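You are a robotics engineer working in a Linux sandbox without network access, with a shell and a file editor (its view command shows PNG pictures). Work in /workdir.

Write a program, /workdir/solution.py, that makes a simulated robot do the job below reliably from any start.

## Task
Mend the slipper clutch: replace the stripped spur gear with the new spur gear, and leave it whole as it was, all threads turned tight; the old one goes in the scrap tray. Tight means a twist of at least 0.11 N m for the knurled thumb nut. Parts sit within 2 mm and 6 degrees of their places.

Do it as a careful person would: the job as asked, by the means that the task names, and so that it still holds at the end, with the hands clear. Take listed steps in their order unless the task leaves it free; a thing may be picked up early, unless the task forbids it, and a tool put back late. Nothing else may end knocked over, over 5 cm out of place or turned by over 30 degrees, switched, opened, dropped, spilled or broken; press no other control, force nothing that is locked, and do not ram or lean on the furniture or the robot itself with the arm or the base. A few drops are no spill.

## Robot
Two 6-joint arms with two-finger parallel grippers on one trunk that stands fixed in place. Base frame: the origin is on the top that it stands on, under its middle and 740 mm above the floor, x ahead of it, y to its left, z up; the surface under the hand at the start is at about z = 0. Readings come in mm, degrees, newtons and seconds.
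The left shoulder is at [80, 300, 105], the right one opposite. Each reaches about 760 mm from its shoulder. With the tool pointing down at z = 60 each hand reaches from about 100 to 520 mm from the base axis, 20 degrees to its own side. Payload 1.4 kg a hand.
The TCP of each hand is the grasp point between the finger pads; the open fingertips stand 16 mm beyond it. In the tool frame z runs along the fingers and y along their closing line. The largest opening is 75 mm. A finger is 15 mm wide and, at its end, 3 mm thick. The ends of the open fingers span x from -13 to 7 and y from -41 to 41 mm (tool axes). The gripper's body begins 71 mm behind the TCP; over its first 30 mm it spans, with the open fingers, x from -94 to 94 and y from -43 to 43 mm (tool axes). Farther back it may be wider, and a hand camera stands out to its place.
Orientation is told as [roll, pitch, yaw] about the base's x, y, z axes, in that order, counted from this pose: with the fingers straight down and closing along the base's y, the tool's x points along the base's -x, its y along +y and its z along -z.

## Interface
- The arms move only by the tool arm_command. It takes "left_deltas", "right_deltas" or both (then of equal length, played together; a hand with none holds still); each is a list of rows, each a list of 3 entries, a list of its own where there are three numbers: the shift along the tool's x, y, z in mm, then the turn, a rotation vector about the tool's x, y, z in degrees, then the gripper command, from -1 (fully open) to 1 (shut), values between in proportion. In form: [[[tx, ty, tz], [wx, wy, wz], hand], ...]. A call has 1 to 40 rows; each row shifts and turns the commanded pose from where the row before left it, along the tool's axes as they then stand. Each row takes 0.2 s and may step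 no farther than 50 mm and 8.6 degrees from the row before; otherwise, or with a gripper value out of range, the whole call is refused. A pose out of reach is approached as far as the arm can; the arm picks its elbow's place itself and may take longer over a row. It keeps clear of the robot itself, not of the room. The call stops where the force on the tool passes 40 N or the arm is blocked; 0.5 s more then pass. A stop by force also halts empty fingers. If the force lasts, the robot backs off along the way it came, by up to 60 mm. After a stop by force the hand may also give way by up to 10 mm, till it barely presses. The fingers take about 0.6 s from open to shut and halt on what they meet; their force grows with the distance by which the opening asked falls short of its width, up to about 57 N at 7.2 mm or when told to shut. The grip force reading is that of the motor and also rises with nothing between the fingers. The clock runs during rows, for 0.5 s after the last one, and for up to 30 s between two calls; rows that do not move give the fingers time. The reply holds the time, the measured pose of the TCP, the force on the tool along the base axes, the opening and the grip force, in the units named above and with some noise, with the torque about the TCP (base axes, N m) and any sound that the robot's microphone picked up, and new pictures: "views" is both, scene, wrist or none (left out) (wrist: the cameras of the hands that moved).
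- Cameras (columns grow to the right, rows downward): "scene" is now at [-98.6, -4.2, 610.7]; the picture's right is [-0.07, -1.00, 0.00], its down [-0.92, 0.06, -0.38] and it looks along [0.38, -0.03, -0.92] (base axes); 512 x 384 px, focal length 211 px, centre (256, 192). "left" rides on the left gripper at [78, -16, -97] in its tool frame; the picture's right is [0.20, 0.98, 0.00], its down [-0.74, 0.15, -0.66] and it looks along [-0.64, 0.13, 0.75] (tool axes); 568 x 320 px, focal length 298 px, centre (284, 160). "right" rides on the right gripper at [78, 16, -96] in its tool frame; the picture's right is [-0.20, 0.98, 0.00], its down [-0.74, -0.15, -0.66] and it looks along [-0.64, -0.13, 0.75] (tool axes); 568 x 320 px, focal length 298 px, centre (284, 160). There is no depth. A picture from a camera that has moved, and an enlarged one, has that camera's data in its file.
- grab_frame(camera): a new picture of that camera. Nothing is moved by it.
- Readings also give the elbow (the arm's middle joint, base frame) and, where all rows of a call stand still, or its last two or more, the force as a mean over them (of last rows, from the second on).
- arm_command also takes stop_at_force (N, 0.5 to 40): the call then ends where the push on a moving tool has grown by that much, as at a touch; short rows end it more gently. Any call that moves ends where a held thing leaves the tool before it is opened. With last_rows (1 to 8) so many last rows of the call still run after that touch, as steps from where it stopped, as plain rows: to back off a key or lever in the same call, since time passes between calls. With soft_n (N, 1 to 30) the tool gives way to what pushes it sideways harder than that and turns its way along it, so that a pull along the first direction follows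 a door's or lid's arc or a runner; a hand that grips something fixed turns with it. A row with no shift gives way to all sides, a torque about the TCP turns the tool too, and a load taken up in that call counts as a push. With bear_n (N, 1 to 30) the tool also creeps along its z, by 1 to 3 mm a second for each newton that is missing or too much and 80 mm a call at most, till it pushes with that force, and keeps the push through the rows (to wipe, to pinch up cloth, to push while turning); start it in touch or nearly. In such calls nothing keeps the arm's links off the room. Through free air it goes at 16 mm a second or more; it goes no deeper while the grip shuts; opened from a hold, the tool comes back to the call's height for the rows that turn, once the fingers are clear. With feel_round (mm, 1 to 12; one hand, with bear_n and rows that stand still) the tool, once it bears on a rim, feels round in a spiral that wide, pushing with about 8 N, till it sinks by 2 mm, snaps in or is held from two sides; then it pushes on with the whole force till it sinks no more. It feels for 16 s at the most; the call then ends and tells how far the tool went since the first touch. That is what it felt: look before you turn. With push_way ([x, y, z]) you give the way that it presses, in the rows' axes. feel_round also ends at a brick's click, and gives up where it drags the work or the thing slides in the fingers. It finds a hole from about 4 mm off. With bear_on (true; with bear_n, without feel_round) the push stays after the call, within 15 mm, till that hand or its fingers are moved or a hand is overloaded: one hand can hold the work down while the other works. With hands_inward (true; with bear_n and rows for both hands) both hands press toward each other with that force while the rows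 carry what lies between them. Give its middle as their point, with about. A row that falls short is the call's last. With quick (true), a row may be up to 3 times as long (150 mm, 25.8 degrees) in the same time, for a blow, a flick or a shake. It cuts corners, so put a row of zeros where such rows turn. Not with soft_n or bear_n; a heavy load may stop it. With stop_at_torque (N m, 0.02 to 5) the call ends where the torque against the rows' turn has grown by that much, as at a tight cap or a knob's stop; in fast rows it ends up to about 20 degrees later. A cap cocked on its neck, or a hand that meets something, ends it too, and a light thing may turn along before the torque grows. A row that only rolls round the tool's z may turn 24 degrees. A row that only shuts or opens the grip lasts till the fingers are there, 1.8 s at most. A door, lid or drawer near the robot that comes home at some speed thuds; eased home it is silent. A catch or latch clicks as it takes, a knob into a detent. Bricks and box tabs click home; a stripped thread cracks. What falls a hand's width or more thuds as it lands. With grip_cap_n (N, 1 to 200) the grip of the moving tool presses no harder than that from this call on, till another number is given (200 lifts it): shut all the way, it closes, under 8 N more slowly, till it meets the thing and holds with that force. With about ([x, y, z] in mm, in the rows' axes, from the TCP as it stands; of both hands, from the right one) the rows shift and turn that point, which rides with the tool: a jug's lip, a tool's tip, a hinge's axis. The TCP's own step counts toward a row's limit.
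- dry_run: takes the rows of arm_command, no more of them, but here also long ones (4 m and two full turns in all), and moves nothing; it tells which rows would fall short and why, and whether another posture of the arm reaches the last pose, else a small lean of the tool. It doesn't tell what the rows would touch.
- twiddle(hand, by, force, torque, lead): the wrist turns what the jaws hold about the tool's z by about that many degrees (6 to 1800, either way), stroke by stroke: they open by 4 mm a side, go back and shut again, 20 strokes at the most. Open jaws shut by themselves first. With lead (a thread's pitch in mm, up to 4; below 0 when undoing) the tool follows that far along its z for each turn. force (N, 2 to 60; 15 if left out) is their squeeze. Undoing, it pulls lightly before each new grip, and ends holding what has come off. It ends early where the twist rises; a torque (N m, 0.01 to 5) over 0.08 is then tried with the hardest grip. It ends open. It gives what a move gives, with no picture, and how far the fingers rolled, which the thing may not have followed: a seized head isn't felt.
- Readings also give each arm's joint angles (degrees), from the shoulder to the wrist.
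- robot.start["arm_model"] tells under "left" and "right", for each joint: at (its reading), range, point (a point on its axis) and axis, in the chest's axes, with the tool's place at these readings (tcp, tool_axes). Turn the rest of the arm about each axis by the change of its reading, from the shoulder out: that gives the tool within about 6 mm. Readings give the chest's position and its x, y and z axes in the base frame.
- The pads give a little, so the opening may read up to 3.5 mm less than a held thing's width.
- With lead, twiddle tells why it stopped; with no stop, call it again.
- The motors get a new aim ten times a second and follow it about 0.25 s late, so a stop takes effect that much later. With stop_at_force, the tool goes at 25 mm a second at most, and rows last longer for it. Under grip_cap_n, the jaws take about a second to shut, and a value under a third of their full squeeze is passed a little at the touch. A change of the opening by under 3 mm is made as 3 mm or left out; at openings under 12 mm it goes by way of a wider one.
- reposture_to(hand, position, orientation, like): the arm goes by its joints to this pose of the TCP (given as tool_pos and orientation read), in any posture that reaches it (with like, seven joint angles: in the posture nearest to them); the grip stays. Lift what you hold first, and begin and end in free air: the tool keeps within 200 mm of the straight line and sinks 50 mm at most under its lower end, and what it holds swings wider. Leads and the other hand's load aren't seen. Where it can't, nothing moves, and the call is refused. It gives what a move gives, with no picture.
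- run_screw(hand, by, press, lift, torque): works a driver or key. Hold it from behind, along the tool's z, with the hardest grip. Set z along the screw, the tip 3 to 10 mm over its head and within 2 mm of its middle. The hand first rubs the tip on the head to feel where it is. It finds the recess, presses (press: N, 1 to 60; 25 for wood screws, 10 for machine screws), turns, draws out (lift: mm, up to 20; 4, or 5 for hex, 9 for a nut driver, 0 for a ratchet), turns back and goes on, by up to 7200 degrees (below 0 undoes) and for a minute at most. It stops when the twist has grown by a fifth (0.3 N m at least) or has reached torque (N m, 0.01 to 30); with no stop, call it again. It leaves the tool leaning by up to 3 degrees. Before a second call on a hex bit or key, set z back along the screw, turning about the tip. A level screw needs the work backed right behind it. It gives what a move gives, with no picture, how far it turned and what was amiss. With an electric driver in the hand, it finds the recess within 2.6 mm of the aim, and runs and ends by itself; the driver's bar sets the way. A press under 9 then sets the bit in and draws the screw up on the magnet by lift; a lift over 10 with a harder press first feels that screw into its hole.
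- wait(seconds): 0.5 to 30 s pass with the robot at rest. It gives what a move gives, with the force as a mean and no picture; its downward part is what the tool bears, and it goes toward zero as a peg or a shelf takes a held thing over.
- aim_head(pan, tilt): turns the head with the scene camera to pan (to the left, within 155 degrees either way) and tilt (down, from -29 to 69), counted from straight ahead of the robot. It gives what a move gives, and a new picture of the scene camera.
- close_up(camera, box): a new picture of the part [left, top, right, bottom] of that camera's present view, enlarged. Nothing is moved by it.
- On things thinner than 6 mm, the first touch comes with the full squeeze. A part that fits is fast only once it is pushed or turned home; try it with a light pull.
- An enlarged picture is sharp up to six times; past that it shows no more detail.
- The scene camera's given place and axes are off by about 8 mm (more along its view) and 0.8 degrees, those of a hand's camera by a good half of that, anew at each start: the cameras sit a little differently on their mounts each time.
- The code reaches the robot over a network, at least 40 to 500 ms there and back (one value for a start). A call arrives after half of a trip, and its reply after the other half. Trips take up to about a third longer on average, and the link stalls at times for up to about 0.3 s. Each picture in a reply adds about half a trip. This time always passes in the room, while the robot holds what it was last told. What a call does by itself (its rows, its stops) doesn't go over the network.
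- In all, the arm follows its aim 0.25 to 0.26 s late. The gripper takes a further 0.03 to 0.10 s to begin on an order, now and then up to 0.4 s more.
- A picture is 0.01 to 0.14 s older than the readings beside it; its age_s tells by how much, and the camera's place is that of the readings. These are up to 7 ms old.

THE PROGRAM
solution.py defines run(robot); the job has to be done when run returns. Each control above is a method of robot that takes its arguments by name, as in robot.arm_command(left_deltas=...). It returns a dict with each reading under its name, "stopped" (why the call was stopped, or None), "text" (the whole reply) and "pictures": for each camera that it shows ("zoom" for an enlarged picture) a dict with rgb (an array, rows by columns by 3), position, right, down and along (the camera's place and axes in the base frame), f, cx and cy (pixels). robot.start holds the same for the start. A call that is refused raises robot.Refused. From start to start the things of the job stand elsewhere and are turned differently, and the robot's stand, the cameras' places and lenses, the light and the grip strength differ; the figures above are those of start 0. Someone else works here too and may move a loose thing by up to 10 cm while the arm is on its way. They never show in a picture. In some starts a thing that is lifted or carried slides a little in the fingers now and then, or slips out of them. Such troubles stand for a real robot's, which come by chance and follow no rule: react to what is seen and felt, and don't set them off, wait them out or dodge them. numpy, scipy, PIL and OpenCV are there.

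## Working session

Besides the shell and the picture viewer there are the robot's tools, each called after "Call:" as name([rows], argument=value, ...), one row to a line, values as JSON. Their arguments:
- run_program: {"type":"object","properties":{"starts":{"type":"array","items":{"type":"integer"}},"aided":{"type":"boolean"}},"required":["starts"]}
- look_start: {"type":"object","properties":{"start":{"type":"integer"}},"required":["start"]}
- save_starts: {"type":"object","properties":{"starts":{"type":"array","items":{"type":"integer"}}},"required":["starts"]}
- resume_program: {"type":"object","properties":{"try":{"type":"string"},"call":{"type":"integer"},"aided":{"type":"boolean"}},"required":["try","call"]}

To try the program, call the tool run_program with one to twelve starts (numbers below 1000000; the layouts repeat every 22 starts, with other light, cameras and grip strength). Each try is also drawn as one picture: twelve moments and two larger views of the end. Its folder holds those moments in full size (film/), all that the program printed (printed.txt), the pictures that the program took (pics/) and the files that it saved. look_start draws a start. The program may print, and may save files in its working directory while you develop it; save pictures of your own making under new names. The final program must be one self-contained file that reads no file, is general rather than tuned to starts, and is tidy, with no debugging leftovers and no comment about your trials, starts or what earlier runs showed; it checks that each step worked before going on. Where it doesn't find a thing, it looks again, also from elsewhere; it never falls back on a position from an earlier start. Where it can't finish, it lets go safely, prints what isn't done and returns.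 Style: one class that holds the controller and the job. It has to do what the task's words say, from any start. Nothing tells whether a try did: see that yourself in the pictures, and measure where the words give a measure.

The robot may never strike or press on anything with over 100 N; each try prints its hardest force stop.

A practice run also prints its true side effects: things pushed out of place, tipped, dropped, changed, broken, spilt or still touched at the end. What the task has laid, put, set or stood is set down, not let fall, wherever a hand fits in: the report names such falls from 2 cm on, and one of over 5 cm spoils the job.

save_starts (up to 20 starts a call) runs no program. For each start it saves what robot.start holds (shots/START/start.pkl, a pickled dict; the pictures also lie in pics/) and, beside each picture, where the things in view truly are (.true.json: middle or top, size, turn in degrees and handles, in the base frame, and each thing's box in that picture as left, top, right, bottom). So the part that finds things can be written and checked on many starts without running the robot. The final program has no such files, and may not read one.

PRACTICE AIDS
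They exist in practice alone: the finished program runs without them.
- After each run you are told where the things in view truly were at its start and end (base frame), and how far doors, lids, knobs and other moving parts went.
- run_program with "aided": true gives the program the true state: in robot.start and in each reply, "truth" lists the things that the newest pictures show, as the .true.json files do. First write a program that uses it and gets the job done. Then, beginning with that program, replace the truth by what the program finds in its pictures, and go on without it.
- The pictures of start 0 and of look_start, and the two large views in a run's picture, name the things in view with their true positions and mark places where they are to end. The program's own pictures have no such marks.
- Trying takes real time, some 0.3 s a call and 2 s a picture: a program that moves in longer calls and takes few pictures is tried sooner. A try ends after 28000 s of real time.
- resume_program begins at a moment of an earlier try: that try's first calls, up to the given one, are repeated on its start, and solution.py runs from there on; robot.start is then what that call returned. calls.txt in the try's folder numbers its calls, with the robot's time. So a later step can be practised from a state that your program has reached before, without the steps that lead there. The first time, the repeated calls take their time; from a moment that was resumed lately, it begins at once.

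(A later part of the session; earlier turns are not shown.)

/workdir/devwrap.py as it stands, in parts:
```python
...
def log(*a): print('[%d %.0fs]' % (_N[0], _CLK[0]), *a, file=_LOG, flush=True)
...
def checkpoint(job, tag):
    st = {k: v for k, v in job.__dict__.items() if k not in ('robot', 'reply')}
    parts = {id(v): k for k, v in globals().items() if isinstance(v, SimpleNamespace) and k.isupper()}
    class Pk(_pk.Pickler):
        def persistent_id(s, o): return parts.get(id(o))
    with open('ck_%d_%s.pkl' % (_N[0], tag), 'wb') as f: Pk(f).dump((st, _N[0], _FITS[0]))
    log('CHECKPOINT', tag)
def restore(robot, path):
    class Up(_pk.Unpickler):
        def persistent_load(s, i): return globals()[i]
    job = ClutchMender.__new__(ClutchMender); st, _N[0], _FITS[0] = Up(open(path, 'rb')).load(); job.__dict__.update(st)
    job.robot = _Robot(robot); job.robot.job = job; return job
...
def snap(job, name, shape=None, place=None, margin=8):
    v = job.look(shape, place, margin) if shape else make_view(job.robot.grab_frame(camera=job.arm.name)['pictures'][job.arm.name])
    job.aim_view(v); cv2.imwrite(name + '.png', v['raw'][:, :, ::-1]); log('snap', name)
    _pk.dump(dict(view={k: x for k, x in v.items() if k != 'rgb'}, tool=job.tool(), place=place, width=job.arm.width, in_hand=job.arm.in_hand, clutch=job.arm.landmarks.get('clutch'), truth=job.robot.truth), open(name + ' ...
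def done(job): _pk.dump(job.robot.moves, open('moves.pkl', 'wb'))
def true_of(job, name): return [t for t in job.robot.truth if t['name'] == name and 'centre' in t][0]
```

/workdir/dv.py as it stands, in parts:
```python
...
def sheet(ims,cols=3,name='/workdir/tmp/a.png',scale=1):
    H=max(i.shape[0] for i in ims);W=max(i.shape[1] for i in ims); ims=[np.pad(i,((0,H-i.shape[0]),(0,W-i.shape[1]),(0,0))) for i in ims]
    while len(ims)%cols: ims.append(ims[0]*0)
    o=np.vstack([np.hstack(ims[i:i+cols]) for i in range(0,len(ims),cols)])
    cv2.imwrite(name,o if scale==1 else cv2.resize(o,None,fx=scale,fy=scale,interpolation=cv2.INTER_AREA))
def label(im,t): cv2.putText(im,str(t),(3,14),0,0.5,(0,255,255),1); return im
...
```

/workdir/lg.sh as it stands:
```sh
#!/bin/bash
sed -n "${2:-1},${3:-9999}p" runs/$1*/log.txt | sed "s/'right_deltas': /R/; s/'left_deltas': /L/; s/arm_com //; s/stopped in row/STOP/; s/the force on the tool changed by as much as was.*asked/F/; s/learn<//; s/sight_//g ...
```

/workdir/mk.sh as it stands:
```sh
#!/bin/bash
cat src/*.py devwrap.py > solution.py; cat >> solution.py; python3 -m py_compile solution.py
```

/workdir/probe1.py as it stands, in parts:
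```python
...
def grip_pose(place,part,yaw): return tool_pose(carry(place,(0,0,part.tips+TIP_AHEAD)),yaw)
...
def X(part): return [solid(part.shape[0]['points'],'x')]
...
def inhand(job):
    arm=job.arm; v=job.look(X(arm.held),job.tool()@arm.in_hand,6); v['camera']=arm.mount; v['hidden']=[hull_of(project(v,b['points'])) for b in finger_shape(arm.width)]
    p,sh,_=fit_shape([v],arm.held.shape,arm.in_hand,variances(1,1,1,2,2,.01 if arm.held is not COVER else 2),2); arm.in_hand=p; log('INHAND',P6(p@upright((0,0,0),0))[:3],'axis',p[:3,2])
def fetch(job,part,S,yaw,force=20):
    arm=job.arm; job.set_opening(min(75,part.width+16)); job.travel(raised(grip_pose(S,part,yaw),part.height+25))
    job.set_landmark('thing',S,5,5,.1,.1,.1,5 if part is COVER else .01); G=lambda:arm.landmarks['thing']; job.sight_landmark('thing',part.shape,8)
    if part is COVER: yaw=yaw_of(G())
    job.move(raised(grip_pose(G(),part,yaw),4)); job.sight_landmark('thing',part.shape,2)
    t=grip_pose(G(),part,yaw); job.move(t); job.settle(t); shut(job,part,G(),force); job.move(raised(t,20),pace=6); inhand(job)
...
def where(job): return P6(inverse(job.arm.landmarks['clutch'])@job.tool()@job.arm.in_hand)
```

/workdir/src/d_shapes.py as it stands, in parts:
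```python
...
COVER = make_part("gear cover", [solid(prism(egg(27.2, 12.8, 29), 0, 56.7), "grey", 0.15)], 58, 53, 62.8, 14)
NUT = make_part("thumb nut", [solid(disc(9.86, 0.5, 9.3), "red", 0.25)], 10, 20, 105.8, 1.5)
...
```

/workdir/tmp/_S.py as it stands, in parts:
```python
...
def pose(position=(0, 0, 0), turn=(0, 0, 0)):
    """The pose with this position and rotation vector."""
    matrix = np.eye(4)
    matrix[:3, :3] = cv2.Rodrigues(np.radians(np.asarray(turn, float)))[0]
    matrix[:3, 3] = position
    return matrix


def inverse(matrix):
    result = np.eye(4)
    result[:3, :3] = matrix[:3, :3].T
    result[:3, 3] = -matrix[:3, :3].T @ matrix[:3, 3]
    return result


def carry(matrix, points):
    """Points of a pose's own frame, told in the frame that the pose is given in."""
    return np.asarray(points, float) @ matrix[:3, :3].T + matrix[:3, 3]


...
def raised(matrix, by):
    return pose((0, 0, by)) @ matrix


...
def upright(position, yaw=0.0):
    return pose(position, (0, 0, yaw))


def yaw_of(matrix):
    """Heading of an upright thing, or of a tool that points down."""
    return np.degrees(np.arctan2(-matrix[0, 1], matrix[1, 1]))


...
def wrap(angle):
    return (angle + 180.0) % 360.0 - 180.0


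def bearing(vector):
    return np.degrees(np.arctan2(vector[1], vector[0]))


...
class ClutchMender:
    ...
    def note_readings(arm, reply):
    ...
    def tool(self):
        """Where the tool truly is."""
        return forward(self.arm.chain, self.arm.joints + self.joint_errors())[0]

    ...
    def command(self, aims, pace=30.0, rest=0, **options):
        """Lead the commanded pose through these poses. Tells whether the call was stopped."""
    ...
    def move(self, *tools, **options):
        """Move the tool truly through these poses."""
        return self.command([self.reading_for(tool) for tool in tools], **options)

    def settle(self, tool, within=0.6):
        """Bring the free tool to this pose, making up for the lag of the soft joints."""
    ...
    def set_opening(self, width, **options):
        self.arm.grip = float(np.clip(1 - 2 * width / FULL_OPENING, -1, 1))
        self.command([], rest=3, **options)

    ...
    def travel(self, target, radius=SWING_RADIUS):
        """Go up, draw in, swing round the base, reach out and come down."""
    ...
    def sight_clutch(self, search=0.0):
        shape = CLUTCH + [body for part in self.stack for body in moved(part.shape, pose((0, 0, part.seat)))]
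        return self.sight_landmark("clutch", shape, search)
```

```bash
cd /workdir && (cat probe1.py; cat <<'EOF'
def run(robot):
    job=restore(robot,'/workdir/runs/015_start1/ck_307_nutstarted.pkl'); arm=job.arm; C=lambda z=0:raised(arm.landmarks['clutch'],z)
    b=bearing(C()[:2,3]-arm.base); z=110.6; G=lambda z,y: grip_pose(upright(carry(C(),(0,0,z)),0),NUT,y)
    for k in range(14):
        job.set_opening(30); arm.held=None
        job.move(*[G(z,b+a) for a in np.arange(-92,101,8)]); job.settle(G(z,b+100))
        arm.grip=1.0; job.command([],rest=5,grip_cap_n=15)
        if k==9: checkpoint(job,'neartight')
        st=job.move(*[G(z-a/360*.8,b+100-a) for a in np.arange(8,201,8)],stop_at_torque=0.08)
        turned=wrap(b-yaw_of(job.tool()))+100; z-=turned/360*.8; log('STROKE',k,turned,z,st)
        if st: break
    checkpoint(job,'snug'); y=yaw_of(job.tool()); job.z=z
    for i in range(14):
        y-=4
        if y<b-112: break
        job.move(G(z,y),rest=3)
    snap(job,'nutt',X(NUT),C(z),12)
    done(job)
EOF
) | ./mk.sh
```

```text
(no output)
```

Call:
resume_program(try="runs/015_start1", call=307, aided=true)

```text
start 1: the program ran to its end; ended at 674 s after 73 calls; force stops 0; side effects: sl nut is still touched; picture: runs/016_start1/film.png
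truly, at the start (base frame, mm): new spur gear middle [60.0, -106.0, 24.0], turned -39.0 degrees; gear cover middle [320.0, -136.0, 92.0], turned -45.0 degrees; scrap tray top [467.0, -311.0, 4.0], turned -45.0 degrees; scrap tray middle [467.0, -311.0, 13.0], turned -45.0 degrees; leaflet middle [509.0, 35.0, 133.0], turned -48.0 degrees; peg block middle [101.0, -139.0, 13.0], turned -39.0 degrees
truly, at the end (base frame, mm): new spur gear middle [315.0, -131.0, 76.0], turned -89.0 degrees; slipper plate middle [314.0, -131.0, 86.0], turned -45.0 degrees; slipper spring middle [314.0, -130.0, 99.0], turned -45.0 degrees; knurled thumb nut middle [315.0, -131.0, 111.0], turned -35.0 degrees; gear cover middle [359.0, -392.0, 29.0], turned -18.0 degrees; stripped spur gear middle [463.0, -302.0, 8.0], turned -21.0 degrees; scrap tray top [467.0, -305.0, 4.0], turned -45.0 degrees; peg block middle [101.0, -139.0, 13.0], turned -39.0 degrees; leaflet middle [509.0, 35.0, 133.0], turned -48.0 degrees; scrap tray middle [467.0, -305.0, 13.0], turned -45.0 degrees
```

```bash
cd /workdir && W=250 ./lg.sh 016 | tail -n 45
```

```text
[343 571s] {R1} [311.2, -124.9, 122.1] [-1.5, -2.4, 133.9] F [0.7, 1.6, 0.6] T [-0.02, 0.0, -0.02] w 29.9 0.2  
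[344 574s] {R5, 'grip_cap_n': 15} [311.6, -125.2, 122.5] [-1.8, -2.5, 134.1] F [0.8, 2.2, 0.2] T [-0.08, 0.05, -0.05] w 19.1 16.3  
[345 582s] {R26, 'stop_at_torque': 0.08} [313.0, -125.4, 125.9] [1.5, 2.7, -65.9] F [2.2, 0.5, 0.3] T [-0.01, -0.03, 0.04] w 19.1 16.0  
[345 582s] STROKE 5 199.8722675347766 107.93285120176436 False
[346 584s] {R3} [312.4, -125.3, 125.6] [1.4, 2.7, -66.3] F [1.5, 0.7, 0.9] T [0.01, 0.0, -0.01] w 30.1 0.0  
[347 590s] {R25} [309.0, -123.0, 121.2] [-1.5, -2.5, 133.5] F [0.9, 0.9, 1.5] T [-0.03, 0.05, -0.01] w 30.1 0.2  
[348 590s] {R1} [310.6, -124.1, 122.1] [-1.6, -2.6, 133.9] F [-2.6, -1.9, -0.6] T [0.01, -0.03, -0.03] w 30.1 0.1  
[349 593s] {R5, 'grip_cap_n': 15} [310.3, -123.7, 122.0] [-1.7, -2.5, 133.9] F [0.1, -0.1, 0.8] T [-0.01, 0.04, -0.03] w 18.9 13.2  
[350 601s] {R25, 'stop_at_torque': 0.08} [313.1, -126.0, 125.4] [1.8, 2.3, -66.1] F [2.7, 1.2, 2.8] T [-0.08, 0.05, 0.04] w 18.9 13.1  
[350 601s] STROKE 6 200.07361456454782 107.4882431693987 False
[351 602s] {R3} [312.9, -125.7, 125.1] [1.6, 2.2, -66.0] F [-0.6, -1.0, -0.8] T [-0.02, -0.02, 0.03] w 29.9 0.1  
[352 608s] {R25} [310.3, -123.5, 121.1] [-1.6, -2.7, 133.6] F [-1.6, -1.2, -1.1] T [0.02, 0.03, -0.04] w 29.9 0.1  
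[353 609s] {R1} [310.1, -123.0, 121.3] [-1.6, -2.6, 133.7] F [0.3, 0.5, -0.2] T [0.0, -0.02, 0.0] w 29.9 0.0  
[354 610s] {R1} [310.4, -124.1, 122.1] [-1.8, -2.4, 134.1] F [1.3, 1.1, 0.3] T [-0.01, 0.03, -0.04] w 29.9 0.2  
[355 611s] {R1} [310.8, -124.4, 122.1] [-1.8, -2.4, 134.0] F [-1.0, -0.6, -1.5] T [0.0, -0.01, -0.01] w 29.9 0.1  
[356 613s] {R5, 'grip_cap_n': 15} [310.9, -124.3, 122.1] [-1.8, -2.4, 134.1] F [-0.2, 0.5, -0.4] T [0.07, -0.04, -0.01] w 18.9 15.7  
[357 621s] {R25, 'stop_at_torque': 0.08} [312.5, -125.3, 125.4] [1.8, 2.3, -65.9] F [3.0, 0.7, 2.5] T [-0.07, 0.09, 0.03] w 18.9 15.3  
[357 621s] STROKE 7 199.8735576772351 107.04407970789373 False
[358 623s] {R3} [312.6, -125.0, 124.7] [1.4, 2.2, -66.3] F [-1.9, -0.6, -0.1] T [-0.04, 0.0, 0.03] w 29.9 0.0  
[359 628s] {R25} [309.8, -123.5, 121.0] [-1.8, -2.6, 133.5] F [0.7, 1.7, 0.7] T [0.0, 0.0, 0.0] w 29.9 0.0  
[360 629s] {R1} [310.7, -123.5, 121.7] [-1.8, -2.7, 133.8] F [-1.0, -0.6, 0.0] T [0.0, 0.0, -0.02] w 29.9 0.1  
[361 630s] {R1} [310.4, -124.0, 121.6] [-1.5, -2.5, 134.2] F [-1.0, -0.4, -1.0] T [0.04, 0.01, -0.03] w 29.9 0.1  
[362 631s] {R1} [310.9, -125.1, 121.5] [-1.7, -2.3, 134.0] F [-1.1, -1.5, -2.1] T [0.01, -0.05, 0.04] w 29.9 0.1  
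[363 634s] {R5, 'grip_cap_n': 15} [311.0, -124.7, 121.8] [-1.9, -2.3, 134.2] F [0.9, 1.8, 0.6] T [-0.05, 0.08, 0.01] w 18.9 16.1  
[364 642s] {R25, 'stop_at_torque': 0.08} [313.0, -125.9, 125.1] [1.5, 2.4, -65.7] F [0.5, 1.4, 0.7] T [-0.05, -0.05, 0.01] w 18.9 15.8  
[364 642s] STROKE 8 199.6641361331483 106.60038162759784 False
[365 644s] {R3} [312.8, -125.0, 124.9] [1.5, 2.3, -66.0] F [0.1, -0.2, 0.6] T [0.0, -0.01, -0.01] w 29.9 0.1  
[366 650s] {R25} [309.6, -122.5, 120.3] [-1.5, -2.5, 133.6] F [1.9, 1.4, 0.9] T [-0.01, 0.04, -0.02] w 29.9 0.1  
[367 650s] {R1} [310.1, -123.2, 120.6] [-1.5, -2.5, 133.6] F [-0.7, -1.0, -1.2] T [0.02, 0.0, -0.05] w 29.9 0.1  
[368 651s] {R1} [311.2, -124.7, 121.4] [-1.9, -2.7, 134.0] F [0.9, 1.8, 1.3] T [0.0, -0.03, -0.03] w 29.9 0.1  
[369 654s] {R5, 'grip_cap_n': 15} [311.2, -124.5, 121.3] [-1.9, -2.7, 134.2] F [-0.6, -1.0, -0.1] T [-0.03, -0.05, 0.03] w 18.9 15.6  
[369 654s] CHECKPOINT neartight
[370 661s] {R26, 'stop_at_torque': 0.08} [313.2, -126.1, 124.2] [2.4, 1.4, -41.6] F [-2.2, -0.6, -2.6] T [-0.05, -0.03, -0.08] w 18.9 14.9 STOP 24 (right hand): the torque grew by the amount asked; the commanded pose is now the measured one ['stopped
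[370 661s] STROKE 9 175.56291370032898 106.21024181937489 True
[370 661s] CHECKPOINT snug
[371 663s] {R4} [313.5, -126.5, 124.4] [2.2, 1.7, -44.5] F [1.3, 1.5, 1.5] T [-0.02, -0.03, 0.09] w 18.9 15.6  
[372 664s] {R4} [313.5, -126.5, 124.5] [2.2, 1.6, -48.3] F [3.0, 1.9, 2.1] T [-0.03, 0.08, 0.12] w 18.9 15.6  
[373 666s] {R4} [313.3, -126.3, 124.6] [2.2, 1.9, -52.4] F [0.9, 1.0, 0.6] T [0.05, -0.12, 0.08] w 18.9 15.4  
[374 667s] {R4} [313.1, -126.0, 124.6] [2.1, 2.2, -56.4] F [1.0, 0.0, 1.6] T [-0.01, -0.12, 0.07] w 18.9 15.7  
[375 668s] {R4} [313.0, -125.9, 124.7] [1.7, 2.3, -60.7] F [-1.1, -1.0, -2.6] T [0.07, -0.08, 0.06] w 18.9 15.6  
[376 670s] {R4} [312.9, -126.1, 124.7] [2.0, 2.5, -64.6] F [2.0, 0.5, 0.6] T [0.05, -0.01, 0.11] w 18.9 15.7  
[377 671s] {R4} [313.1, -126.0, 124.7] [1.5, 2.6, -68.4] F [1.5, 0.3, 2.1] T [-0.02, -0.03, 0.08] w 18.9 16.1  
[378 672s] {R4} [313.0, -126.0, 124.8] [1.3, 2.8, -72.2] F [0.9, 0.9, 1.5] T [0.03, -0.02, 0.09] w 18.9 16.3  
[379 674s] {R4} [312.4, -125.4, 124.8] [1.1, 2.8, -76.3] F [0.1, -0.4, -0.9] T [0.1, -0.04, 0.06] w 19.1 17.0  
[380 674s] snap nutt
```

```bash
cd /workdir && (cat probe1.py; cat <<'EOF'
def run(robot):
    job=restore(robot,'/workdir/runs/016_start1/ck_370_snug.pkl'); arm=job.arm; C=lambda z=0:raised(arm.landmarks['clutch'],z)
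    b=bearing(C()[:2,3]-arm.base); z=106; G=lambda z,y: grip_pose(upright(carry(C(),(0,0,z)),0),NUT,y)
    def tr():
        job.robot.grab_frame(camera='right'); t=true_of(job,'knurled thumb nut'); log('NUT',t['centre'],t['yaw'],'tool',yaw_of(job.tool()))
    tr(); y=yaw_of(job.tool())
    for i in range(3):
        y-=8; job.move(G(z,y),rest=3); tr()
    for cap in (25,40,200):
        job.set_opening(30); y=b+60; job.move(G(z,y)); job.settle(G(z,y)); arm.grip=1.0; job.command([],rest=5,grip_cap_n=cap); tr()
        for i in range(8):
            y-=5; job.move(G(z,y),rest=3); tr()
    done(job)
EOF
) | ./mk.sh
```

```text
(no output)
```

Call:
resume_program(try="runs/016_start1", call=370, aided=true)

```text
start 1: the program ran to its end; ended at 724 s after 70 calls; force stops 0; side effects: sl nut is still touched; picture: runs/017_start1/film.png
truly, at the start (base frame, mm): new spur gear middle [60.0, -106.0, 24.0], turned -39.0 degrees; gear cover middle [320.0, -136.0, 92.0], turned -45.0 degrees; scrap tray top [467.0, -311.0, 4.0], turned -45.0 degrees; scrap tray middle [467.0, -311.0, 13.0], turned -45.0 degrees; leaflet middle [509.0, 35.0, 133.0], turned -48.0 degrees; peg block middle [101.0, -139.0, 13.0], turned -39.0 degrees
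truly, at the end (base frame, mm): new spur gear middle [315.0, -131.0, 76.0], turned -89.0 degrees; slipper plate middle [314.0, -131.0, 86.0], turned -45.0 degrees; slipper spring middle [314.0, -130.0, 99.0], turned -46.0 degrees; knurled thumb nut middle [315.0, -131.0, 111.0], turned -87.0 degrees; gear cover middle [359.0, -392.0, 29.0], turned -18.0 degrees; peg block middle [101.0, -139.0, 13.0], turned -39.0 degrees; leaflet middle [509.0, 35.0, 133.0], turned -48.0 degrees; scrap tray middle [467.0, -305.0, 13.0], turned -45.0 degrees
```

```bash
cd /workdir && W=250 ./lg.sh 017 | cut -c1-170
```

```text
[371 0s] NUT [315.0, -131.0, 111.0] -25.0 tool -41.49776110986105
[372 663s] {R4} [313.2, -126.3, 124.2] [2.2, 1.8, -48.2] F [-0.4, -0.3, 1.2] T [0.02, -0.09, 0.09] w 18.9 15.6  
[373 663s] NUT [315.0, -131.0, 111.0] -31.0 tool -48.103148609579705
[374 664s] {R4} [312.6, -125.5, 124.4] [2.0, 2.2, -56.4] F [1.5, 1.7, 2.6] T [-0.05, -0.02, 0.08] w 18.9 15.8  
[375 664s] NUT [315.0, -131.0, 111.0] -33.0 tool -56.309887031440724
[376 666s] {R4} [312.3, -125.4, 124.5] [1.6, 2.5, -64.6] F [0.4, 0.1, 0.1] T [0.12, -0.12, 0.08] w 18.9 16.1  
[377 666s] NUT [315.0, -131.0, 111.0] -33.0 tool -64.50543244761246
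[378 667s] {R3} [313.0, -126.1, 124.7] [1.6, 2.5, -64.8] F [1.7, 1.1, 1.4] T [0.0, -0.04, 0.01] w 29.9 0.0  
[379 672s] {R19} [310.3, -125.1, 120.7] [0.5, -2.6, 94.3] F [2.8, 1.2, 1.4] T [0.02, 0.02, -0.04] w 29.9 0.0  
[380 673s] {R1} [310.8, -124.6, 120.2] [0.2, -2.9, 94.2] F [2.4, 0.0, 0.2] T [-0.02, 0.01, 0.0] w 29.9 0.0  
[381 675s] {R5, 'grip_cap_n': 25} [311.2, -124.8, 120.1] [0.1, -2.7, 94.1] F [0.3, -0.2, 0.1] T [0.0, -0.02, -0.03] w 18.9 21.4  
[382 675s] NUT [315.0, -131.0, 111.0] -33.0 tool 94.23719564443496
[383 676s] {R4} [311.7, -125.0, 120.3] [0.4, -2.4, 89.9] F [-0.4, -1.6, 0.2] T [-0.05, 0.14, 0.06] w 18.7 20.8  
[384 676s] NUT [315.0, -131.0, 111.0] -33.0 tool 90.05091525640499
[385 678s] {R4} [311.7, -124.8, 120.2] [0.4, -2.6, 85.3] F [-0.3, -0.4, -0.2] T [-0.01, 0.09, 0.09] w 18.7 21.4  
[386 678s] NUT [315.0, -131.0, 111.0] -34.0 tool 85.44521841625884
[387 679s] {R4} [311.7, -125.1, 120.1] [0.8, -2.5, 80.4] F [-1.0, -1.0, -0.7] T [-0.04, -0.06, 0.09] w 18.7 21.5  
[388 679s] NUT [315.0, -131.0, 111.0] -38.0 tool 80.55558543331296
[389 681s] {R4} [311.9, -124.8, 120.3] [0.9, -2.6, 75.7] F [1.5, -0.1, 1.3] T [0.01, 0.17, 0.13] w 18.7 21.3  
[390 681s] NUT [315.0, -131.0, 111.0] -41.0 tool 75.85423901141374
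[391 682s] {R4} [312.0, -125.3, 120.4] [1.2, -2.5, 70.4] F [1.6, 1.2, 1.9] T [0.04, 0.15, 0.12] w 18.7 20.9  
[392 682s] NUT [315.0, -131.0, 111.0] -43.0 tool 70.56036328222629
[393 684s] {R4} [311.9, -126.0, 120.4] [1.5, -2.4, 65.4] F [-2.2, -0.5, -0.5] T [-0.05, 0.03, 0.1] w 18.7 21.0  
[394 684s] NUT [315.0, -131.0, 111.0] -43.0 tool 65.56534737991636
[395 686s] {R4} [312.1, -125.8, 120.5] [1.6, -2.4, 60.5] F [-2.0, -0.6, -0.1] T [0.0, 0.01, 0.12] w 18.7 21.2  
[396 686s] NUT [315.0, -131.0, 111.0] -43.0 tool 60.664791747364774
[397 687s] {R4} [312.1, -126.1, 120.6] [1.7, -2.3, 55.3] F [-0.3, -0.5, -0.8] T [0.07, 0.05, 0.13] w 18.9 20.9  
[398 687s] NUT [315.0, -131.0, 111.0] -43.0 tool 55.46498828129952
[399 689s] {R3} [311.4, -125.3, 120.5] [1.7, -2.3, 54.7] F [0.1, -0.3, 0.1] T [-0.02, 0.02, 0.02] w 29.9 0.0  
[400 690s] {R5} [310.0, -125.6, 119.9] [0.3, -2.7, 94.1] F [1.8, 1.1, -0.1] T [-0.01, 0.0, -0.04] w 29.9 0.0  
[401 691s] {R1} [310.8, -125.4, 120.5] [0.2, -2.8, 94.1] F [-0.4, -1.1, -1.3] T [-0.03, 0.03, 0.0] w 29.9 0.2  
[402 692s] {R1} [311.4, -124.6, 120.3] [0.1, -2.8, 94.1] F [-2.2, -0.6, -1.9] T [-0.04, -0.04, -0.02] w 29.9 0.1  
[403 694s] {R5, 'grip_cap_n': 40} [311.6, -125.5, 120.4] [0.3, -2.9, 93.9] F [0.2, 1.5, 1.9] T [-0.04, 0.0, 0.01] w 18.9 34.2  
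[404 694s] NUT [315.0, -131.0, 111.0] -44.0 tool 94.03940035026669
[405 695s] {R4} [311.2, -125.1, 120.3] [0.4, -2.5, 90.9] F [-1.5, -2.1, -0.2] T [0.01, -0.16, 0.19] w 18.9 35.0  
[406 695s] NUT [315.0, -131.0, 111.0] -46.0 tool 91.04920487267191
[407 697s] {R4} [311.3, -125.3, 120.3] [0.6, -2.4, 85.8] F [-1.0, -2.2, 0.4] T [-0.03, -0.04, 0.23] w 18.9 34.7  
[408 697s] NUT [315.0, -131.0, 111.0] -51.0 tool 85.95458138673865
[409 698s] {R4} [311.9, -125.8, 120.4] [0.7, -2.4, 80.9] F [-0.4, -2.0, 0.1] T [-0.01, 0.01, 0.16] w 18.9 34.6  
[410 698s] NUT [315.0, -131.0, 111.0] -55.0 tool 81.05541249764055
[411 700s] {R4} [311.8, -125.7, 120.5] [0.7, -2.5, 75.9] F [2.2, 1.3, 0.4] T [-0.02, 0.19, 0.17] w 18.7 34.2  
[412 700s] NUT [315.0, -131.0, 111.0] -55.0 tool 76.05174298807688
[413 701s] {R4} [311.7, -125.0, 120.5] [0.9, -2.3, 70.5] F [0.0, -1.1, 0.1] T [0.1, 0.1, 0.12] w 18.7 34.1  
[414 701s] NUT [315.0, -131.0, 111.0] -55.0 tool 70.65823367534657
[415 703s] {R4} [311.9, -125.1, 120.7] [1.3, -2.0, 65.8] F [-0.5, -2.0, -2.1] T [-0.01, 0.12, 0.17] w 18.7 32.8  
[416 703s] NUT [315.0, -131.0, 111.0] -55.0 tool 65.96785792984463
[417 704s] {R4} [312.4, -125.5, 120.9] [1.3, -2.1, 61.3] F [-1.9, -1.0, -2.8] T [-0.15, 0.03, 0.22] w 18.7 33.8  
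[418 704s] NUT [315.0, -131.0, 111.0] -57.0 tool 61.46485372153819
[419 706s] {R4} [312.6, -125.7, 121.0] [1.8, -2.0, 56.1] F [1.8, 0.8, -0.3] T [-0.04, 0.21, 0.22] w 18.7 33.6  
[420 706s] NUT [315.0, -131.0, 111.0] -61.0 tool 56.26952410836293
[421 708s] {R3} [312.0, -125.2, 120.9] [1.9, -1.8, 55.0] F [-1.0, -1.6, -1.8] T [-0.02, 0.01, 0.07] w 29.7 0.0  
[422 710s] {R5} [311.4, -124.8, 120.1] [0.5, -2.6, 94.3] F [0.6, 0.3, 0.2] T [0.0, -0.05, -0.01] w 29.7 0.1  
[423 711s] {R5, 'grip_cap_n': 200} [311.1, -124.9, 120.3] [0.5, -2.5, 94.2] F [-1.9, -1.2, 0.1] T [-0.04, -0.21, -0.02] w 18.5 59.1  
[424 711s] NUT [315.0, -131.0, 111.0] -61.0 tool 94.35303531957187
[425 713s] {R4} [311.6, -125.4, 120.3] [0.6, -2.3, 91.2] F [-1.8, -1.8, -0.2] T [-0.02, 0.02, 0.24] w 18.5 59.5  
[426 713s] NUT [315.0, -131.0, 111.0] -63.0 tool 91.35789944186384
[427 714s] {R4} [311.7, -125.7, 120.3] [0.5, -2.5, 86.8] F [-1.1, 0.0, -0.4] T [-0.09, 0.09, 0.29] w 18.5 59.0  
[428 714s] NUT [315.0, -131.0, 111.0] -67.0 tool 86.95048239013326
[429 716s] {R4} [311.9, -125.8, 120.3] [0.9, -2.4, 81.4] F [-1.8, -0.3, 0.1] T [-0.1, -0.08, 0.37] w 18.5 58.8  
[430 716s] NUT [315.0, -131.0, 111.0] -71.0 tool 81.5599335128503
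[431 717s] {R4} [311.8, -125.7, 120.4] [1.0, -2.3, 76.8] F [-0.9, -2.2, 0.0] T [0.04, 0.13, 0.32] w 18.3 58.8  
[432 717s] NUT [315.0, -131.0, 111.0] -75.0 tool 76.96203772516357
[433 719s] {R4} [311.9, -125.9, 120.6] [1.2, -2.2, 72.2] F [0.6, -0.3, -0.5] T [-0.15, 0.14, 0.33] w 18.5 59.0  
[434 719s] NUT [315.0, -131.0, 111.0] -79.0 tool 72.36556830370618
[435 720s] {R4} [312.3, -125.5, 120.4] [1.1, -2.2, 67.2] F [-0.2, -0.5, -0.6] T [-0.1, 0.24, 0.38] w 18.5 58.9  
[436 720s] NUT [315.0, -131.0, 111.0] -80.0 tool 67.36239934632472
[437 722s] {R4} [312.4, -125.7, 120.5] [1.6, -2.0, 62.3] F [-1.5, -1.0, 0.2] T [0.01, 0.14, 0.42] w 18.5 59.3  
[438 722s] NUT [315.0, -131.0, 111.0] -83.0 tool 62.46997937158681
[439 724s] {R4} [312.6, -125.8, 120.6] [1.6, -2.1, 57.7] F [-0.3, -0.5, 0.2] T [-0.13, 0.2, 0.48] w 18.5 58.8  
[440 724s] NUT [315.0, -131.0, 111.0] -87.0 tool 57.867053349129016
```

```bash
cd /workdir && (cat probe1.py; cat <<'EOF'
def run(robot):
    job=restore(robot,'/workdir/runs/016_start1/ck_370_snug.pkl'); arm=job.arm; C=lambda z=0:raised(arm.landmarks['clutch'],z)
    b=bearing(C()[:2,3]-arm.base); z=106; G=lambda z,y: grip_pose(upright(carry(C(),(0,0,z)),0),NUT,y)
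    def tr():
        job.robot.grab_frame(camera='right'); t=true_of(job,'knurled thumb nut'); log('NUT',t['centre'],t['yaw'],'tool',yaw_of(job.tool()))
    job.set_opening(30); y=b+60; job.move(G(z,y)); job.settle(G(z,y)); arm.grip=1.0; job.command([],rest=5,grip_cap_n=200); tr()
    job.move(*[G(z,y-a) for a in np.arange(3,90,3)],stop_at_torque=0.15); tr(); job.command([],rest=4); y=yaw_of(job.tool())
    job.move(G(z,y-3),rest=4); tr()
    job.set_opening(34); arm.held=None; job.stack.append(NUT); job.move(raised(job.tool(),20)); job.sight_clutch(0)
    S=job.parked['cover']; fetch(job,COVER,S,yaw_of(S),40)
    y=yaw_of(C())
    def O(z,dx=0,dy=0): return C(z)@pose((dx,dy,0))@inverse(arm.in_hand)
    job.travel(O(122)); job.sight_clutch(3); inhand(job); job.move(O(117)); job.settle(O(117)); job.move(O(85),pace=5,stop_at_force=6); log('MID',where(job)); job.sight_clutch(0); inhand(job)
    job.move(O(70),pace=5,stop_at_force=6); job.settle(O(70)); log('LOW',where(job)); job.sight_clutch(0); inhand(job)
    checkpoint(job,'coverlow')
    job.move(O(58),pace=2,stop_at_force=6); log('TOUCH',where(job)); inhand(job)
    job.command([],rest=12,bear_n=20); log('PRESS',where(job)); inhand(job)
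    job.set_opening(70); arm.held=None; job.move(raised(job.tool(),50)); job.stack=[COVER]; job.sight_clutch(0)
    done(job)
EOF
) | ./mk.sh
```

```text
(no output)
```

Call:
resume_program(try="runs/016_start1", call=370, aided=true)

```text
start 1: the program ran to its end; ended at 712 s after 41 calls; force stops 0; side effects: none; picture: runs/018_start1/film.png
truly, at the start (base frame, mm): new spur gear middle [60.0, -106.0, 24.0], turned -39.0 degrees; gear cover middle [320.0, -136.0, 92.0], turned -45.0 degrees; scrap tray top [467.0, -311.0, 4.0], turned -45.0 degrees; scrap tray middle [467.0, -311.0, 13.0], turned -45.0 degrees; leaflet middle [509.0, 35.0, 133.0], turned -48.0 degrees; peg block middle [101.0, -139.0, 13.0], turned -39.0 degrees
truly, at the end (base frame, mm): gear cover middle [320.0, -136.0, 92.0], turned -44.0 degrees; stripped spur gear middle [463.0, -302.0, 8.0], turned -21.0 degrees; scrap tray top [467.0, -305.0, 4.0], turned -45.0 degrees; peg block middle [101.0, -139.0, 13.0], turned -39.0 degrees; leaflet middle [509.0, 35.0, 133.0], turned -48.0 degrees; scrap tray middle [467.0, -305.0, 13.0], turned -45.0 degrees
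```

```bash
cd /workdir && W=330 ./lg.sh 018
```

```text
[371 663s] {R3} [312.9, -125.9, 124.1] [2.4, 1.4, -41.4] F [-1.5, -0.2, -1.3] T [0.02, -0.02, 0.01] w 29.7 0.1  
[372 667s] {R17} [311.0, -125.3, 119.6] [0.5, -2.7, 93.9] F [-1.6, -1.2, -1.0] T [-0.03, -0.03, 0.0] w 29.7 0.0  
[373 668s] {R5, 'grip_cap_n': 200} [311.0, -125.4, 119.6] [0.5, -2.7, 93.8] F [0.5, -0.7, 0.2] T [0.04, -0.02, -0.02] w 18.5 59.5  
[374 668s] NUT [315.0, -131.0, 111.0] -25.0 tool 93.94957817904537
[375 671s] {R29, 'stop_at_torque': 0.15} [311.6, -126.6, 119.7] [0.8, -2.4, 82.5] F [0.2, 1.3, 0.8] T [0.0, -0.08, -0.04] w 18.5 59.2 STOP 5 (right hand): the torque grew by the amount asked; the commanded pose is now the measured one ['stopped in row 5 (right hand): the torque grew by the amount asked; the commanded pose is now
[376 671s] NUT [315.0, -131.0, 111.0] -36.0 tool 82.65815935327088
[377 673s] {R4} [311.6, -126.5, 119.7] [0.8, -2.4, 82.5] F [0.6, 0.2, 1.4] T [0.02, -0.03, -0.02] w 18.5 58.9  
[378 674s] {R5} [311.7, -126.6, 119.8] [0.8, -2.4, 80.9] F [1.3, 1.2, 1.5] T [-0.01, 0.06, 0.09] w 18.5 58.7  
[379 674s] NUT [315.0, -131.0, 111.0] -38.0 tool 81.05761438537856
[380 676s] {R3} [311.5, -126.4, 119.8] [0.8, -2.4, 80.2] F [-0.8, -0.4, -0.3] T [-0.04, 0.0, 0.03] w 34.3 0.1  
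[381 677s] {R1} [311.9, -125.7, 140.2] [0.7, -2.4, 80.4] F [-2.4, -1.7, -2.1] T [0.06, -0.02, -0.04] w 34.3 0.1  
[382 677s] f045 landmark<clutch share 0.78 moved [ 0.9  -0.75  0.08 -0.18 -0.04 -0.  ]
[383 678s] {R3} [312.1, -125.4, 140.3] [0.7, -2.5, 80.7] F [0.4, 1.3, 0.3] T [-0.01, -0.03, 0.02] w 69.3 0.1  
[384 684s] {R25} [352.9, -392.8, 110.9] [2.2, -1.7, -17.9] F [0.7, 0.7, 0.3] T [0.0, 0.02, 0.0] w 69.3 0.0  
[385 684s] f046 landmark<fetch share 0.80 moved [ 1.56  1.05 -0.47  0.   -0.07  0.19]
[386 686s] {R3} [355.9, -391.5, 33.0] [2.2, -1.8, -17.7] F [-0.3, -0.3, 1.7] T [0.02, 0.01, 0.03] w 69.3 0.0  
[387 686s] f047 landmark<fetch share 0.78 moved [-0.37  0.5   0.66 -0.01 -0.08  0.06]
[388 687s] {R1} [355.6, -391.4, 29.2] [2.2, -1.7, -17.8] F [-0.1, 0.0, 0.8] T [0.03, -0.02, 0.02] w 69.3 0.0  
[389 688s] {R1} [353.2, -390.9, 27.9] [2.2, -1.4, -17.8] F [1.8, 0.0, -0.5] T [0.0, 0.03, 0.02] w 69.3 0.0  
[390 690s] {R6, 'grip_cap_n': 40} [353.6, -391.2, 27.9] [2.2, -1.7, -17.9] F [0.9, -0.2, 0.0] T [0.02, 0.01, 0.02] w 52.8 34.0  
[391 692s] {R4} [356.1, -391.8, 47.3] [2.2, -1.7, -17.8] F [-0.6, 0.1, -1.1] T [0.01, -0.05, 0.03] w 52.8 33.2  
[392 692s] f048 inhand<fetch<run share 0.82 moved [-0.78  0.24  1.28 -0.   -1.   -0.47]
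[392 692s] INHAND [ 1.04  0.05 28.25] axis [ 0.02 -0.   -1.  ]
[393 696s] {R20} [315.9, -126.1, 151.1] [2.0, 2.2, -43.9] F [0.5, -0.6, 1.1] T [-0.01, 0.01, 0.0] w 52.8 33.5  
[394 696s] f049 landmark<clutch share 0.76 moved [-1.23  0.55 -0.73  0.07  0.08  0.17]
[395 696s] f050 inhand<run<<module> share 0.77 moved [-0.21  0.06  0.14 -0.12 -0.02 -0.16]
[395 696s] INHAND [ 1.24  0.06 28.12] axis [ 0.02 -0.   -1.  ]
[396 698s] {R1} [315.4, -126.1, 143.9] [2.2, 2.4, -44.0] F [1.6, 0.3, 1.2] T [0.0, 0.02, -0.05] w 52.8 33.4  
[397 699s] {R1} [313.9, -126.7, 144.4] [2.2, 2.4, -43.9] F [2.3, 0.2, 0.6] T [0.02, 0.01, -0.03] w 52.8 33.1  
[398 699s] {R1} [314.3, -126.4, 144.8] [2.3, 2.4, -43.9] F [-0.4, -0.1, -1.3] T [0.01, 0.05, 0.02] w 52.8 33.8  
[399 701s] {R7, 'stop_at_force': 6} [314.8, -127.0, 113.3] [2.3, 2.4, -44.0] F [0.7, 0.5, 0.3] T [0.0, -0.01, 0.01] w 52.8 33.5  
[399 701s] MID [ 1.34  0.2  85.08 -0.03 -0.22  0.14]
[400 701s] f051 landmark<clutch share 0.89 moved [ 1.17  0.06  0.    0.08 -0.02 -0.15]
[401 701s] f052 inhand<run<<module> share 0.73 moved [-0.14  0.02  0.08 -0.14 -0.15 -0.67]
[401 701s] INHAND [ 1.3   0.09 28.05] axis [ 0.02  0.   -1.  ]
[402 703s] {R3, 'stop_at_force': 6} [314.9, -127.3, 97.8] [2.6, 2.5, -43.2] F [1.5, 0.6, 0.5] T [-0.03, 0.02, 0.01] w 52.8 33.4  
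[402 703s] LOW [ 0.41  0.25 69.35  0.05 -0.19  0.39]
[403 703s] f053 landmark<clutch share 0.78 moved [ 0.32  0.08  0.25  0.01  0.   -0.08]
[404 703s] f054 inhand<run<<module> share 1.00 moved [ 0.11 -0.04 -0.    0.12  0.15  0.17]
[404 703s] INHAND [ 1.27  0.09 28.03] axis [ 0.02 -0.   -1.  ]
[404 703s] CHECKPOINT coverlow
[405 705s] {R6, 'stop_at_force': 6} [314.3, -127.8, 93.6] [2.5, 2.5, -43.2] F [1.1, 1.7, 2.1] T [-0.09, -0.1, 0.02] w 52.8 33.0 STOP 5 (right hand): F; the commanded pose now lies on the row's line, as far along as the tool got"]
[405 705s] TOUCH [ 0.15 -0.53 64.94  0.08 -0.04  0.63]
[406 705s] f055 inhand<run<<module> share 0.94 moved [ 0.01 -0.01  0.01 -0.   -0.1  -0.05]
[406 705s] INHAND [ 1.22  0.08 28.04] axis [ 0.02 -0.   -1.  ]
[407 708s] {R12, 'bear_n': 20} [313.4, -126.8, 90.3] [3.0, 2.8, -43.2] F [1.0, -1.6, 19.3] T [-0.54, 0.08, 0.11] w 52.8 33.1  ['heard: snap']
[407 708s] PRESS [-1.29 -0.15 61.55  0.57  0.18  0.54]
[408 708s] f056 inhand<run<<module> share 0.91 moved [ 0.12  0.08  0.31 -0.56 -0.47  0.35]
[408 708s] INHAND [ 0.87 -0.16 27.78] axis [ 0.03  0.01 -1.  ]
[409 710s] {R3} [313.3, -127.4, 90.7] [3.1, 2.8, -43.2] F [0.0, 0.7, 0.9] T [0.02, 0.01, 0.02] w 69.7 0.0  
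[410 711s] {R2} [314.0, -126.8, 133.2] [2.7, 2.6, -43.3] F [-3.4, -0.9, -1.8] T [0.02, -0.05, 0.0] w 69.7 0.1  
[411 711s] f057 landmark<clutch share 0.94 moved [-1.22  0.45  0.11  0.02  0.13  0.14]
```

```bash
cd /workdir && (cat probe1.py; cat <<'EOF'
def run(robot):
    job=restore(robot,'/workdir/runs/016_start1/ck_370_snug.pkl'); arm=job.arm; C=lambda z=0:raised(arm.landmarks['clutch'],z)
    b=bearing(C()[:2,3]-arm.base); z=106; G=lambda z,y: grip_pose(upright(carry(C(),(0,0,z)),0),NUT,y)
    def tr():
        job.robot.grab_frame(camera='right'); t=true_of(job,'knurled thumb nut'); log('NUT',t['centre'],t['yaw'],'tool',yaw_of(job.tool()))
    job.set_opening(30); y=b+60; job.move(G(z,y)); job.settle(G(z,y)); tr()
    r=job.robot.twiddle(hand='right',by=90,force=20,torque=0.2,lead=0.8); job.note_readings(arm,r); arm.aim=arm.read; log(r['text'][-400:]); tr()
    job.set_opening(30); y=b+90; job.move(G(z,y)); job.settle(G(z,y)); arm.grip=1.0; job.command([],rest=5,grip_cap_n=200); tr()
    for i in range(22):
        y-=7; job.move(G(z,y),rest=4); tr()
    done(job)
EOF
) | ./mk.sh
```

```text
(no output)
```

Call:
resume_program(try="runs/016_start1", call=370, aided=true)

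```text
start 1: the program ran to its end; ended at 724 s after 56 calls; force stops 0; side effects: sl nut is still touched; picture: runs/019_start1/film.png
truly, at the start (base frame, mm): new spur gear middle [60.0, -106.0, 24.0], turned -39.0 degrees; gear cover middle [320.0, -136.0, 92.0], turned -45.0 degrees; scrap tray top [467.0, -311.0, 4.0], turned -45.0 degrees; scrap tray middle [467.0, -311.0, 13.0], turned -45.0 degrees; leaflet middle [509.0, 35.0, 133.0], turned -48.0 degrees; peg block middle [101.0, -139.0, 13.0], turned -39.0 degrees
truly, at the end (base frame, mm): new spur gear middle [315.0, -131.0, 76.0], turned -89.0 degrees; slipper plate middle [314.0, -131.0, 86.0], turned -45.0 degrees; slipper spring middle [314.0, -130.0, 99.0], turned -46.0 degrees; knurled thumb nut middle [315.0, -131.0, 111.0], turned -105.0 degrees; gear cover middle [359.0, -392.0, 29.0], turned -18.0 degrees; stripped spur gear middle [463.0, -302.0, 8.0], turned -21.0 degrees; scrap tray top [467.0, -305.0, 4.0], turned -45.0 degrees; peg block middle [101.0, -139.0, 13.0], turned -39.0 degrees; leaflet middle [509.0, 35.0, 133.0], turned -48.0 degrees; scrap tray middle [467.0, -305.0, 13.0], turned -45.0 degrees
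```

```bash
cd /workdir && W=400 ./lg.sh 019 | grep -v '^right_\|^left' | sed 's/\[315.0, -131.0, 111.0\]//'
```

```text
[371 662s] {R3} [312.9, -125.9, 124.1] [2.4, 1.4, -41.4] F [-1.5, -0.2, -1.3] T [0.02, -0.02, 0.01] w 29.9 0.1  
[372 666s] {R17} [310.6, -125.7, 119.0] [0.5, -2.6, 93.8] F [1.6, 1.6, 1.0] T [-0.03, 0.02, 0.01] w 29.9 0.0  
[373 667s] {R1} [311.1, -125.5, 119.8] [0.1, -2.8, 94.1] F [1.8, 0.5, 0.8] T [0.0, 0.03, -0.02] w 29.9 0.0  
[374 668s] {R1} [311.6, -125.1, 120.4] [0.0, -2.9, 94.1] F [0.0, -0.7, -0.5] T [0.0, 0.01, -0.01] w 29.9 0.1  
[375 668s] NUT  -25.0 tool 94.22908317400373
[376 678s] twiddle {'hand': 'right', 'by': 90, 'force': 20, 'torque': 0.2, 'lead': 0.8} [314.2, -125.3, 120.3] [2.7, 0.1, 4.8] F [0.9, 0.9, 0.6] T [-0.01, 0.03, 0.05] w 30.1 0.1  ['fingers rolled: 90.0', 'strokes: 2']
[376 678s]  [0.9, 0.9, 0.6]
chest position: [-0.2, -0.1, 105.1]
chest axes: [[1.0, 0.0, 0.0], [0.0, 1.0, 0.0], [0.0, 0.0, 1.0]]
head pan, tilt: [-11.7, 64.8]
fingers rolled: 90.0
strokes: 2
[377 678s] NUT  -37.0 tool 4.939662494543293
[378 679s] {R3} [314.1, -125.3, 120.3] [2.7, 0.1, 4.8] F [0.9, 0.9, 0.0] T [-0.05, -0.01, 0.05] w 30.1 0.2  
[379 683s] {R15} [310.9, -123.1, 120.4] [-1.3, -2.9, 123.1] F [0.6, -0.2, 0.5] T [-0.01, 0.01, -0.01] w 30.1 0.1  
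[380 684s] {R1} [310.7, -124.3, 120.2] [-1.2, -2.9, 123.5] F [1.3, 1.5, 0.7] T [0.01, 0.0, -0.04] w 30.1 0.1  
[381 685s] {R5, 'grip_cap_n': 200} [311.0, -124.1, 120.6] [-1.1, -2.9, 123.8] F [-1.0, -1.8, -0.5] T [-0.01, -0.24, -0.01] w 18.5 59.0  
[382 685s] NUT  -37.0 tool 123.90110833827859
[383 687s] {R5} [311.2, -124.4, 120.5] [-0.7, -2.8, 117.1] F [1.2, 1.6, 0.5] T [0.04, -0.13, 0.12] w 18.5 58.6  
[384 687s] NUT  -44.0 tool 117.21654542961542
[385 689s] {R5} [311.5, -125.0, 120.3] [-0.6, -2.8, 110.7] F [-1.7, -2.5, 0.3] T [0.1, -0.28, 0.25] w 18.5 59.5  
[386 689s] NUT  -50.0 tool 110.81700962522851
[387 691s] {R5} [311.7, -125.2, 120.2] [-0.2, -2.9, 104.0] F [-1.6, -1.7, -0.1] T [-0.07, -0.16, 0.23] w 18.5 58.7  
[388 691s] NUT  -56.0 tool 104.12671587134471
[389 692s] {R5} [311.6, -125.2, 120.2] [0.1, -2.9, 97.1] F [0.2, -1.2, -0.4] T [0.09, -0.12, 0.27] w 18.5 59.2  
[390 692s] NUT  -63.0 tool 97.23407681731304
[391 694s] {R5} [311.7, -125.2, 120.2] [0.4, -2.8, 90.6] F [-1.0, -1.1, 0.1] T [0.07, -0.15, 0.34] w 18.5 59.2  
[392 694s] NUT  -69.0 tool 90.7430100131643
[393 696s] {R5} [311.9, -125.4, 120.2] [0.7, -2.7, 83.9] F [-1.0, -1.1, -0.7] T [-0.16, 0.07, 0.38] w 18.5 59.8  
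[394 696s] NUT  -75.0 tool 84.05082594758484
[395 698s] {R5} [311.9, -125.5, 120.4] [1.2, -2.7, 76.9] F [-1.3, -1.0, -1.0] T [-0.09, 0.07, 0.36] w 18.5 59.1  
[396 698s] NUT  -82.0 tool 77.0608054982862
[397 699s] {R5} [312.0, -125.6, 120.4] [1.2, -2.8, 70.7] F [-0.9, -1.1, -0.2] T [-0.11, 0.17, 0.44] w 18.5 58.7  
[398 699s] NUT  -87.0 tool 70.85604991104773
[399 701s] {R5} [312.7, -125.2, 120.6] [1.5, -2.7, 62.8] F [1.1, 0.7, 1.1] T [-0.18, 0.23, 0.38] w 18.5 59.1  
[400 701s] NUT  -87.0 tool 62.96044231815676
[401 703s] {R5} [312.7, -125.5, 120.8] [2.0, -2.3, 56.4] F [-1.9, -0.3, 0.3] T [-0.12, -0.19, 0.46] w 18.5 58.4  
[402 703s] NUT  -88.0 tool 56.5699776136175
[403 704s] {R5} [312.9, -125.8, 121.1] [2.4, -2.4, 49.5] F [-1.4, 0.2, 0.8] T [-0.16, 0.15, 0.53] w 18.7 58.4  
[404 704s] NUT  -93.0 tool 49.67206627330118
[405 706s] {R5} [313.2, -126.0, 121.0] [2.5, -2.2, 43.1] F [0.6, 0.4, 0.2] T [0.07, 0.06, 0.71] w 18.7 59.0  
[406 706s] NUT  -98.0 tool 43.26974407410533
[407 708s] {R5} [313.7, -125.9, 121.2] [2.9, -2.1, 35.5] F [-2.3, -1.4, 0.7] T [0.11, -0.24, 0.47] w 18.7 59.4  
[408 708s] NUT  -100.0 tool 35.66950347172507
[409 710s] {R5} [313.1, -126.3, 121.4] [3.0, -1.4, 27.7] F [-1.9, -1.6, -0.3] T [0.11, -0.2, 0.3] w 18.7 58.6  
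[410 710s] NUT  -100.0 tool 27.860144056928505
[411 711s] {R5} [313.9, -125.7, 121.7] [2.9, -1.3, 20.9] F [1.6, -0.4, 1.8] T [0.13, -0.08, 0.31] w 18.5 58.9  
[412 711s] NUT  -101.0 tool 21.056417944575394
[413 713s] {R5} [314.4, -126.1, 122.2] [3.2, -1.4, 14.6] F [2.5, 1.7, 2.9] T [-0.04, 0.0, 0.53] w 18.3 58.0  
[414 713s] NUT  -102.0 tool 14.754255928012382
[415 715s] {R5} [315.4, -126.1, 122.4] [3.1, -1.1, 7.4] F [1.6, 0.4, 3.8] T [-0.01, -0.02, 0.49] w 18.5 58.8  
[416 715s] NUT  -102.0 tool 7.548086115613372
[417 716s] {R5} [315.3, -126.4, 122.9] [3.1, -0.5, 0.3] F [1.1, 0.1, 0.4] T [0.13, -0.1, 0.36] w 18.5 58.3  
[418 716s] NUT  -103.0 tool 0.43655526396860206
[419 718s] {R5} [314.9, -126.6, 122.7] [3.1, -0.3, -6.2] F [2.2, 3.0, 2.3] T [-0.19, -0.09, 0.56] w 18.7 58.5  
[420 718s] NUT  -103.0 tool -6.069052881335687
[421 720s] {R5} [313.9, -126.8, 123.2] [3.1, 0.3, -13.3] F [1.7, 0.9, 1.8] T [0.01, -0.19, 0.46] w 18.7 58.9  
[422 720s] NUT  -104.0 tool -13.183510528873663
[423 722s] {R5} [313.3, -126.5, 123.5] [2.9, 0.8, -21.0] F [0.0, -0.1, 0.2] T [0.05, -0.08, 0.35] w 18.7 58.7  
[424 722s] NUT  -105.0 tool -20.89190158881947
[425 723s] {R5} [312.8, -126.2, 123.8] [3.0, 1.3, -28.1] F [1.7, 0.9, 1.5] T [0.02, -0.14, 0.33] w 18.5 59.3  
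[426 723s] NUT  -105.0 tool -28.011257083435524
```

```bash
cd /workdir
cat t10.py; python3 - <<'EOF'
import cv2,numpy as np
ims=[cv2.imread(f'/workdir/shots/{s}/pics/000_scene.png') for s in (0,1,2,3,4,5,6,7,8)]
import sys; sys.path.insert(0,'/workdir'); import dv
dv.sheet([dv.label(i,s) for s,i in enumerate(ims)],3)
EOF
```

```text
import dv,pickle,cv2,numpy as np,sys
ims=[]
for s in map(int,sys.argv[1:]):
    d=pickle.load(open(f'shots/{s}/start.pkl','rb')); p=d['pictures']['scene']
    im=p['rgb'][:,:,::-1]; im=cv2.convertScaleAbs(im,alpha=min(2.5,115/im.mean())); ims.append(dv.label(im.copy(),f"{s} f{p['f']:.0f}"))
dv.sheet(ims,3)
```

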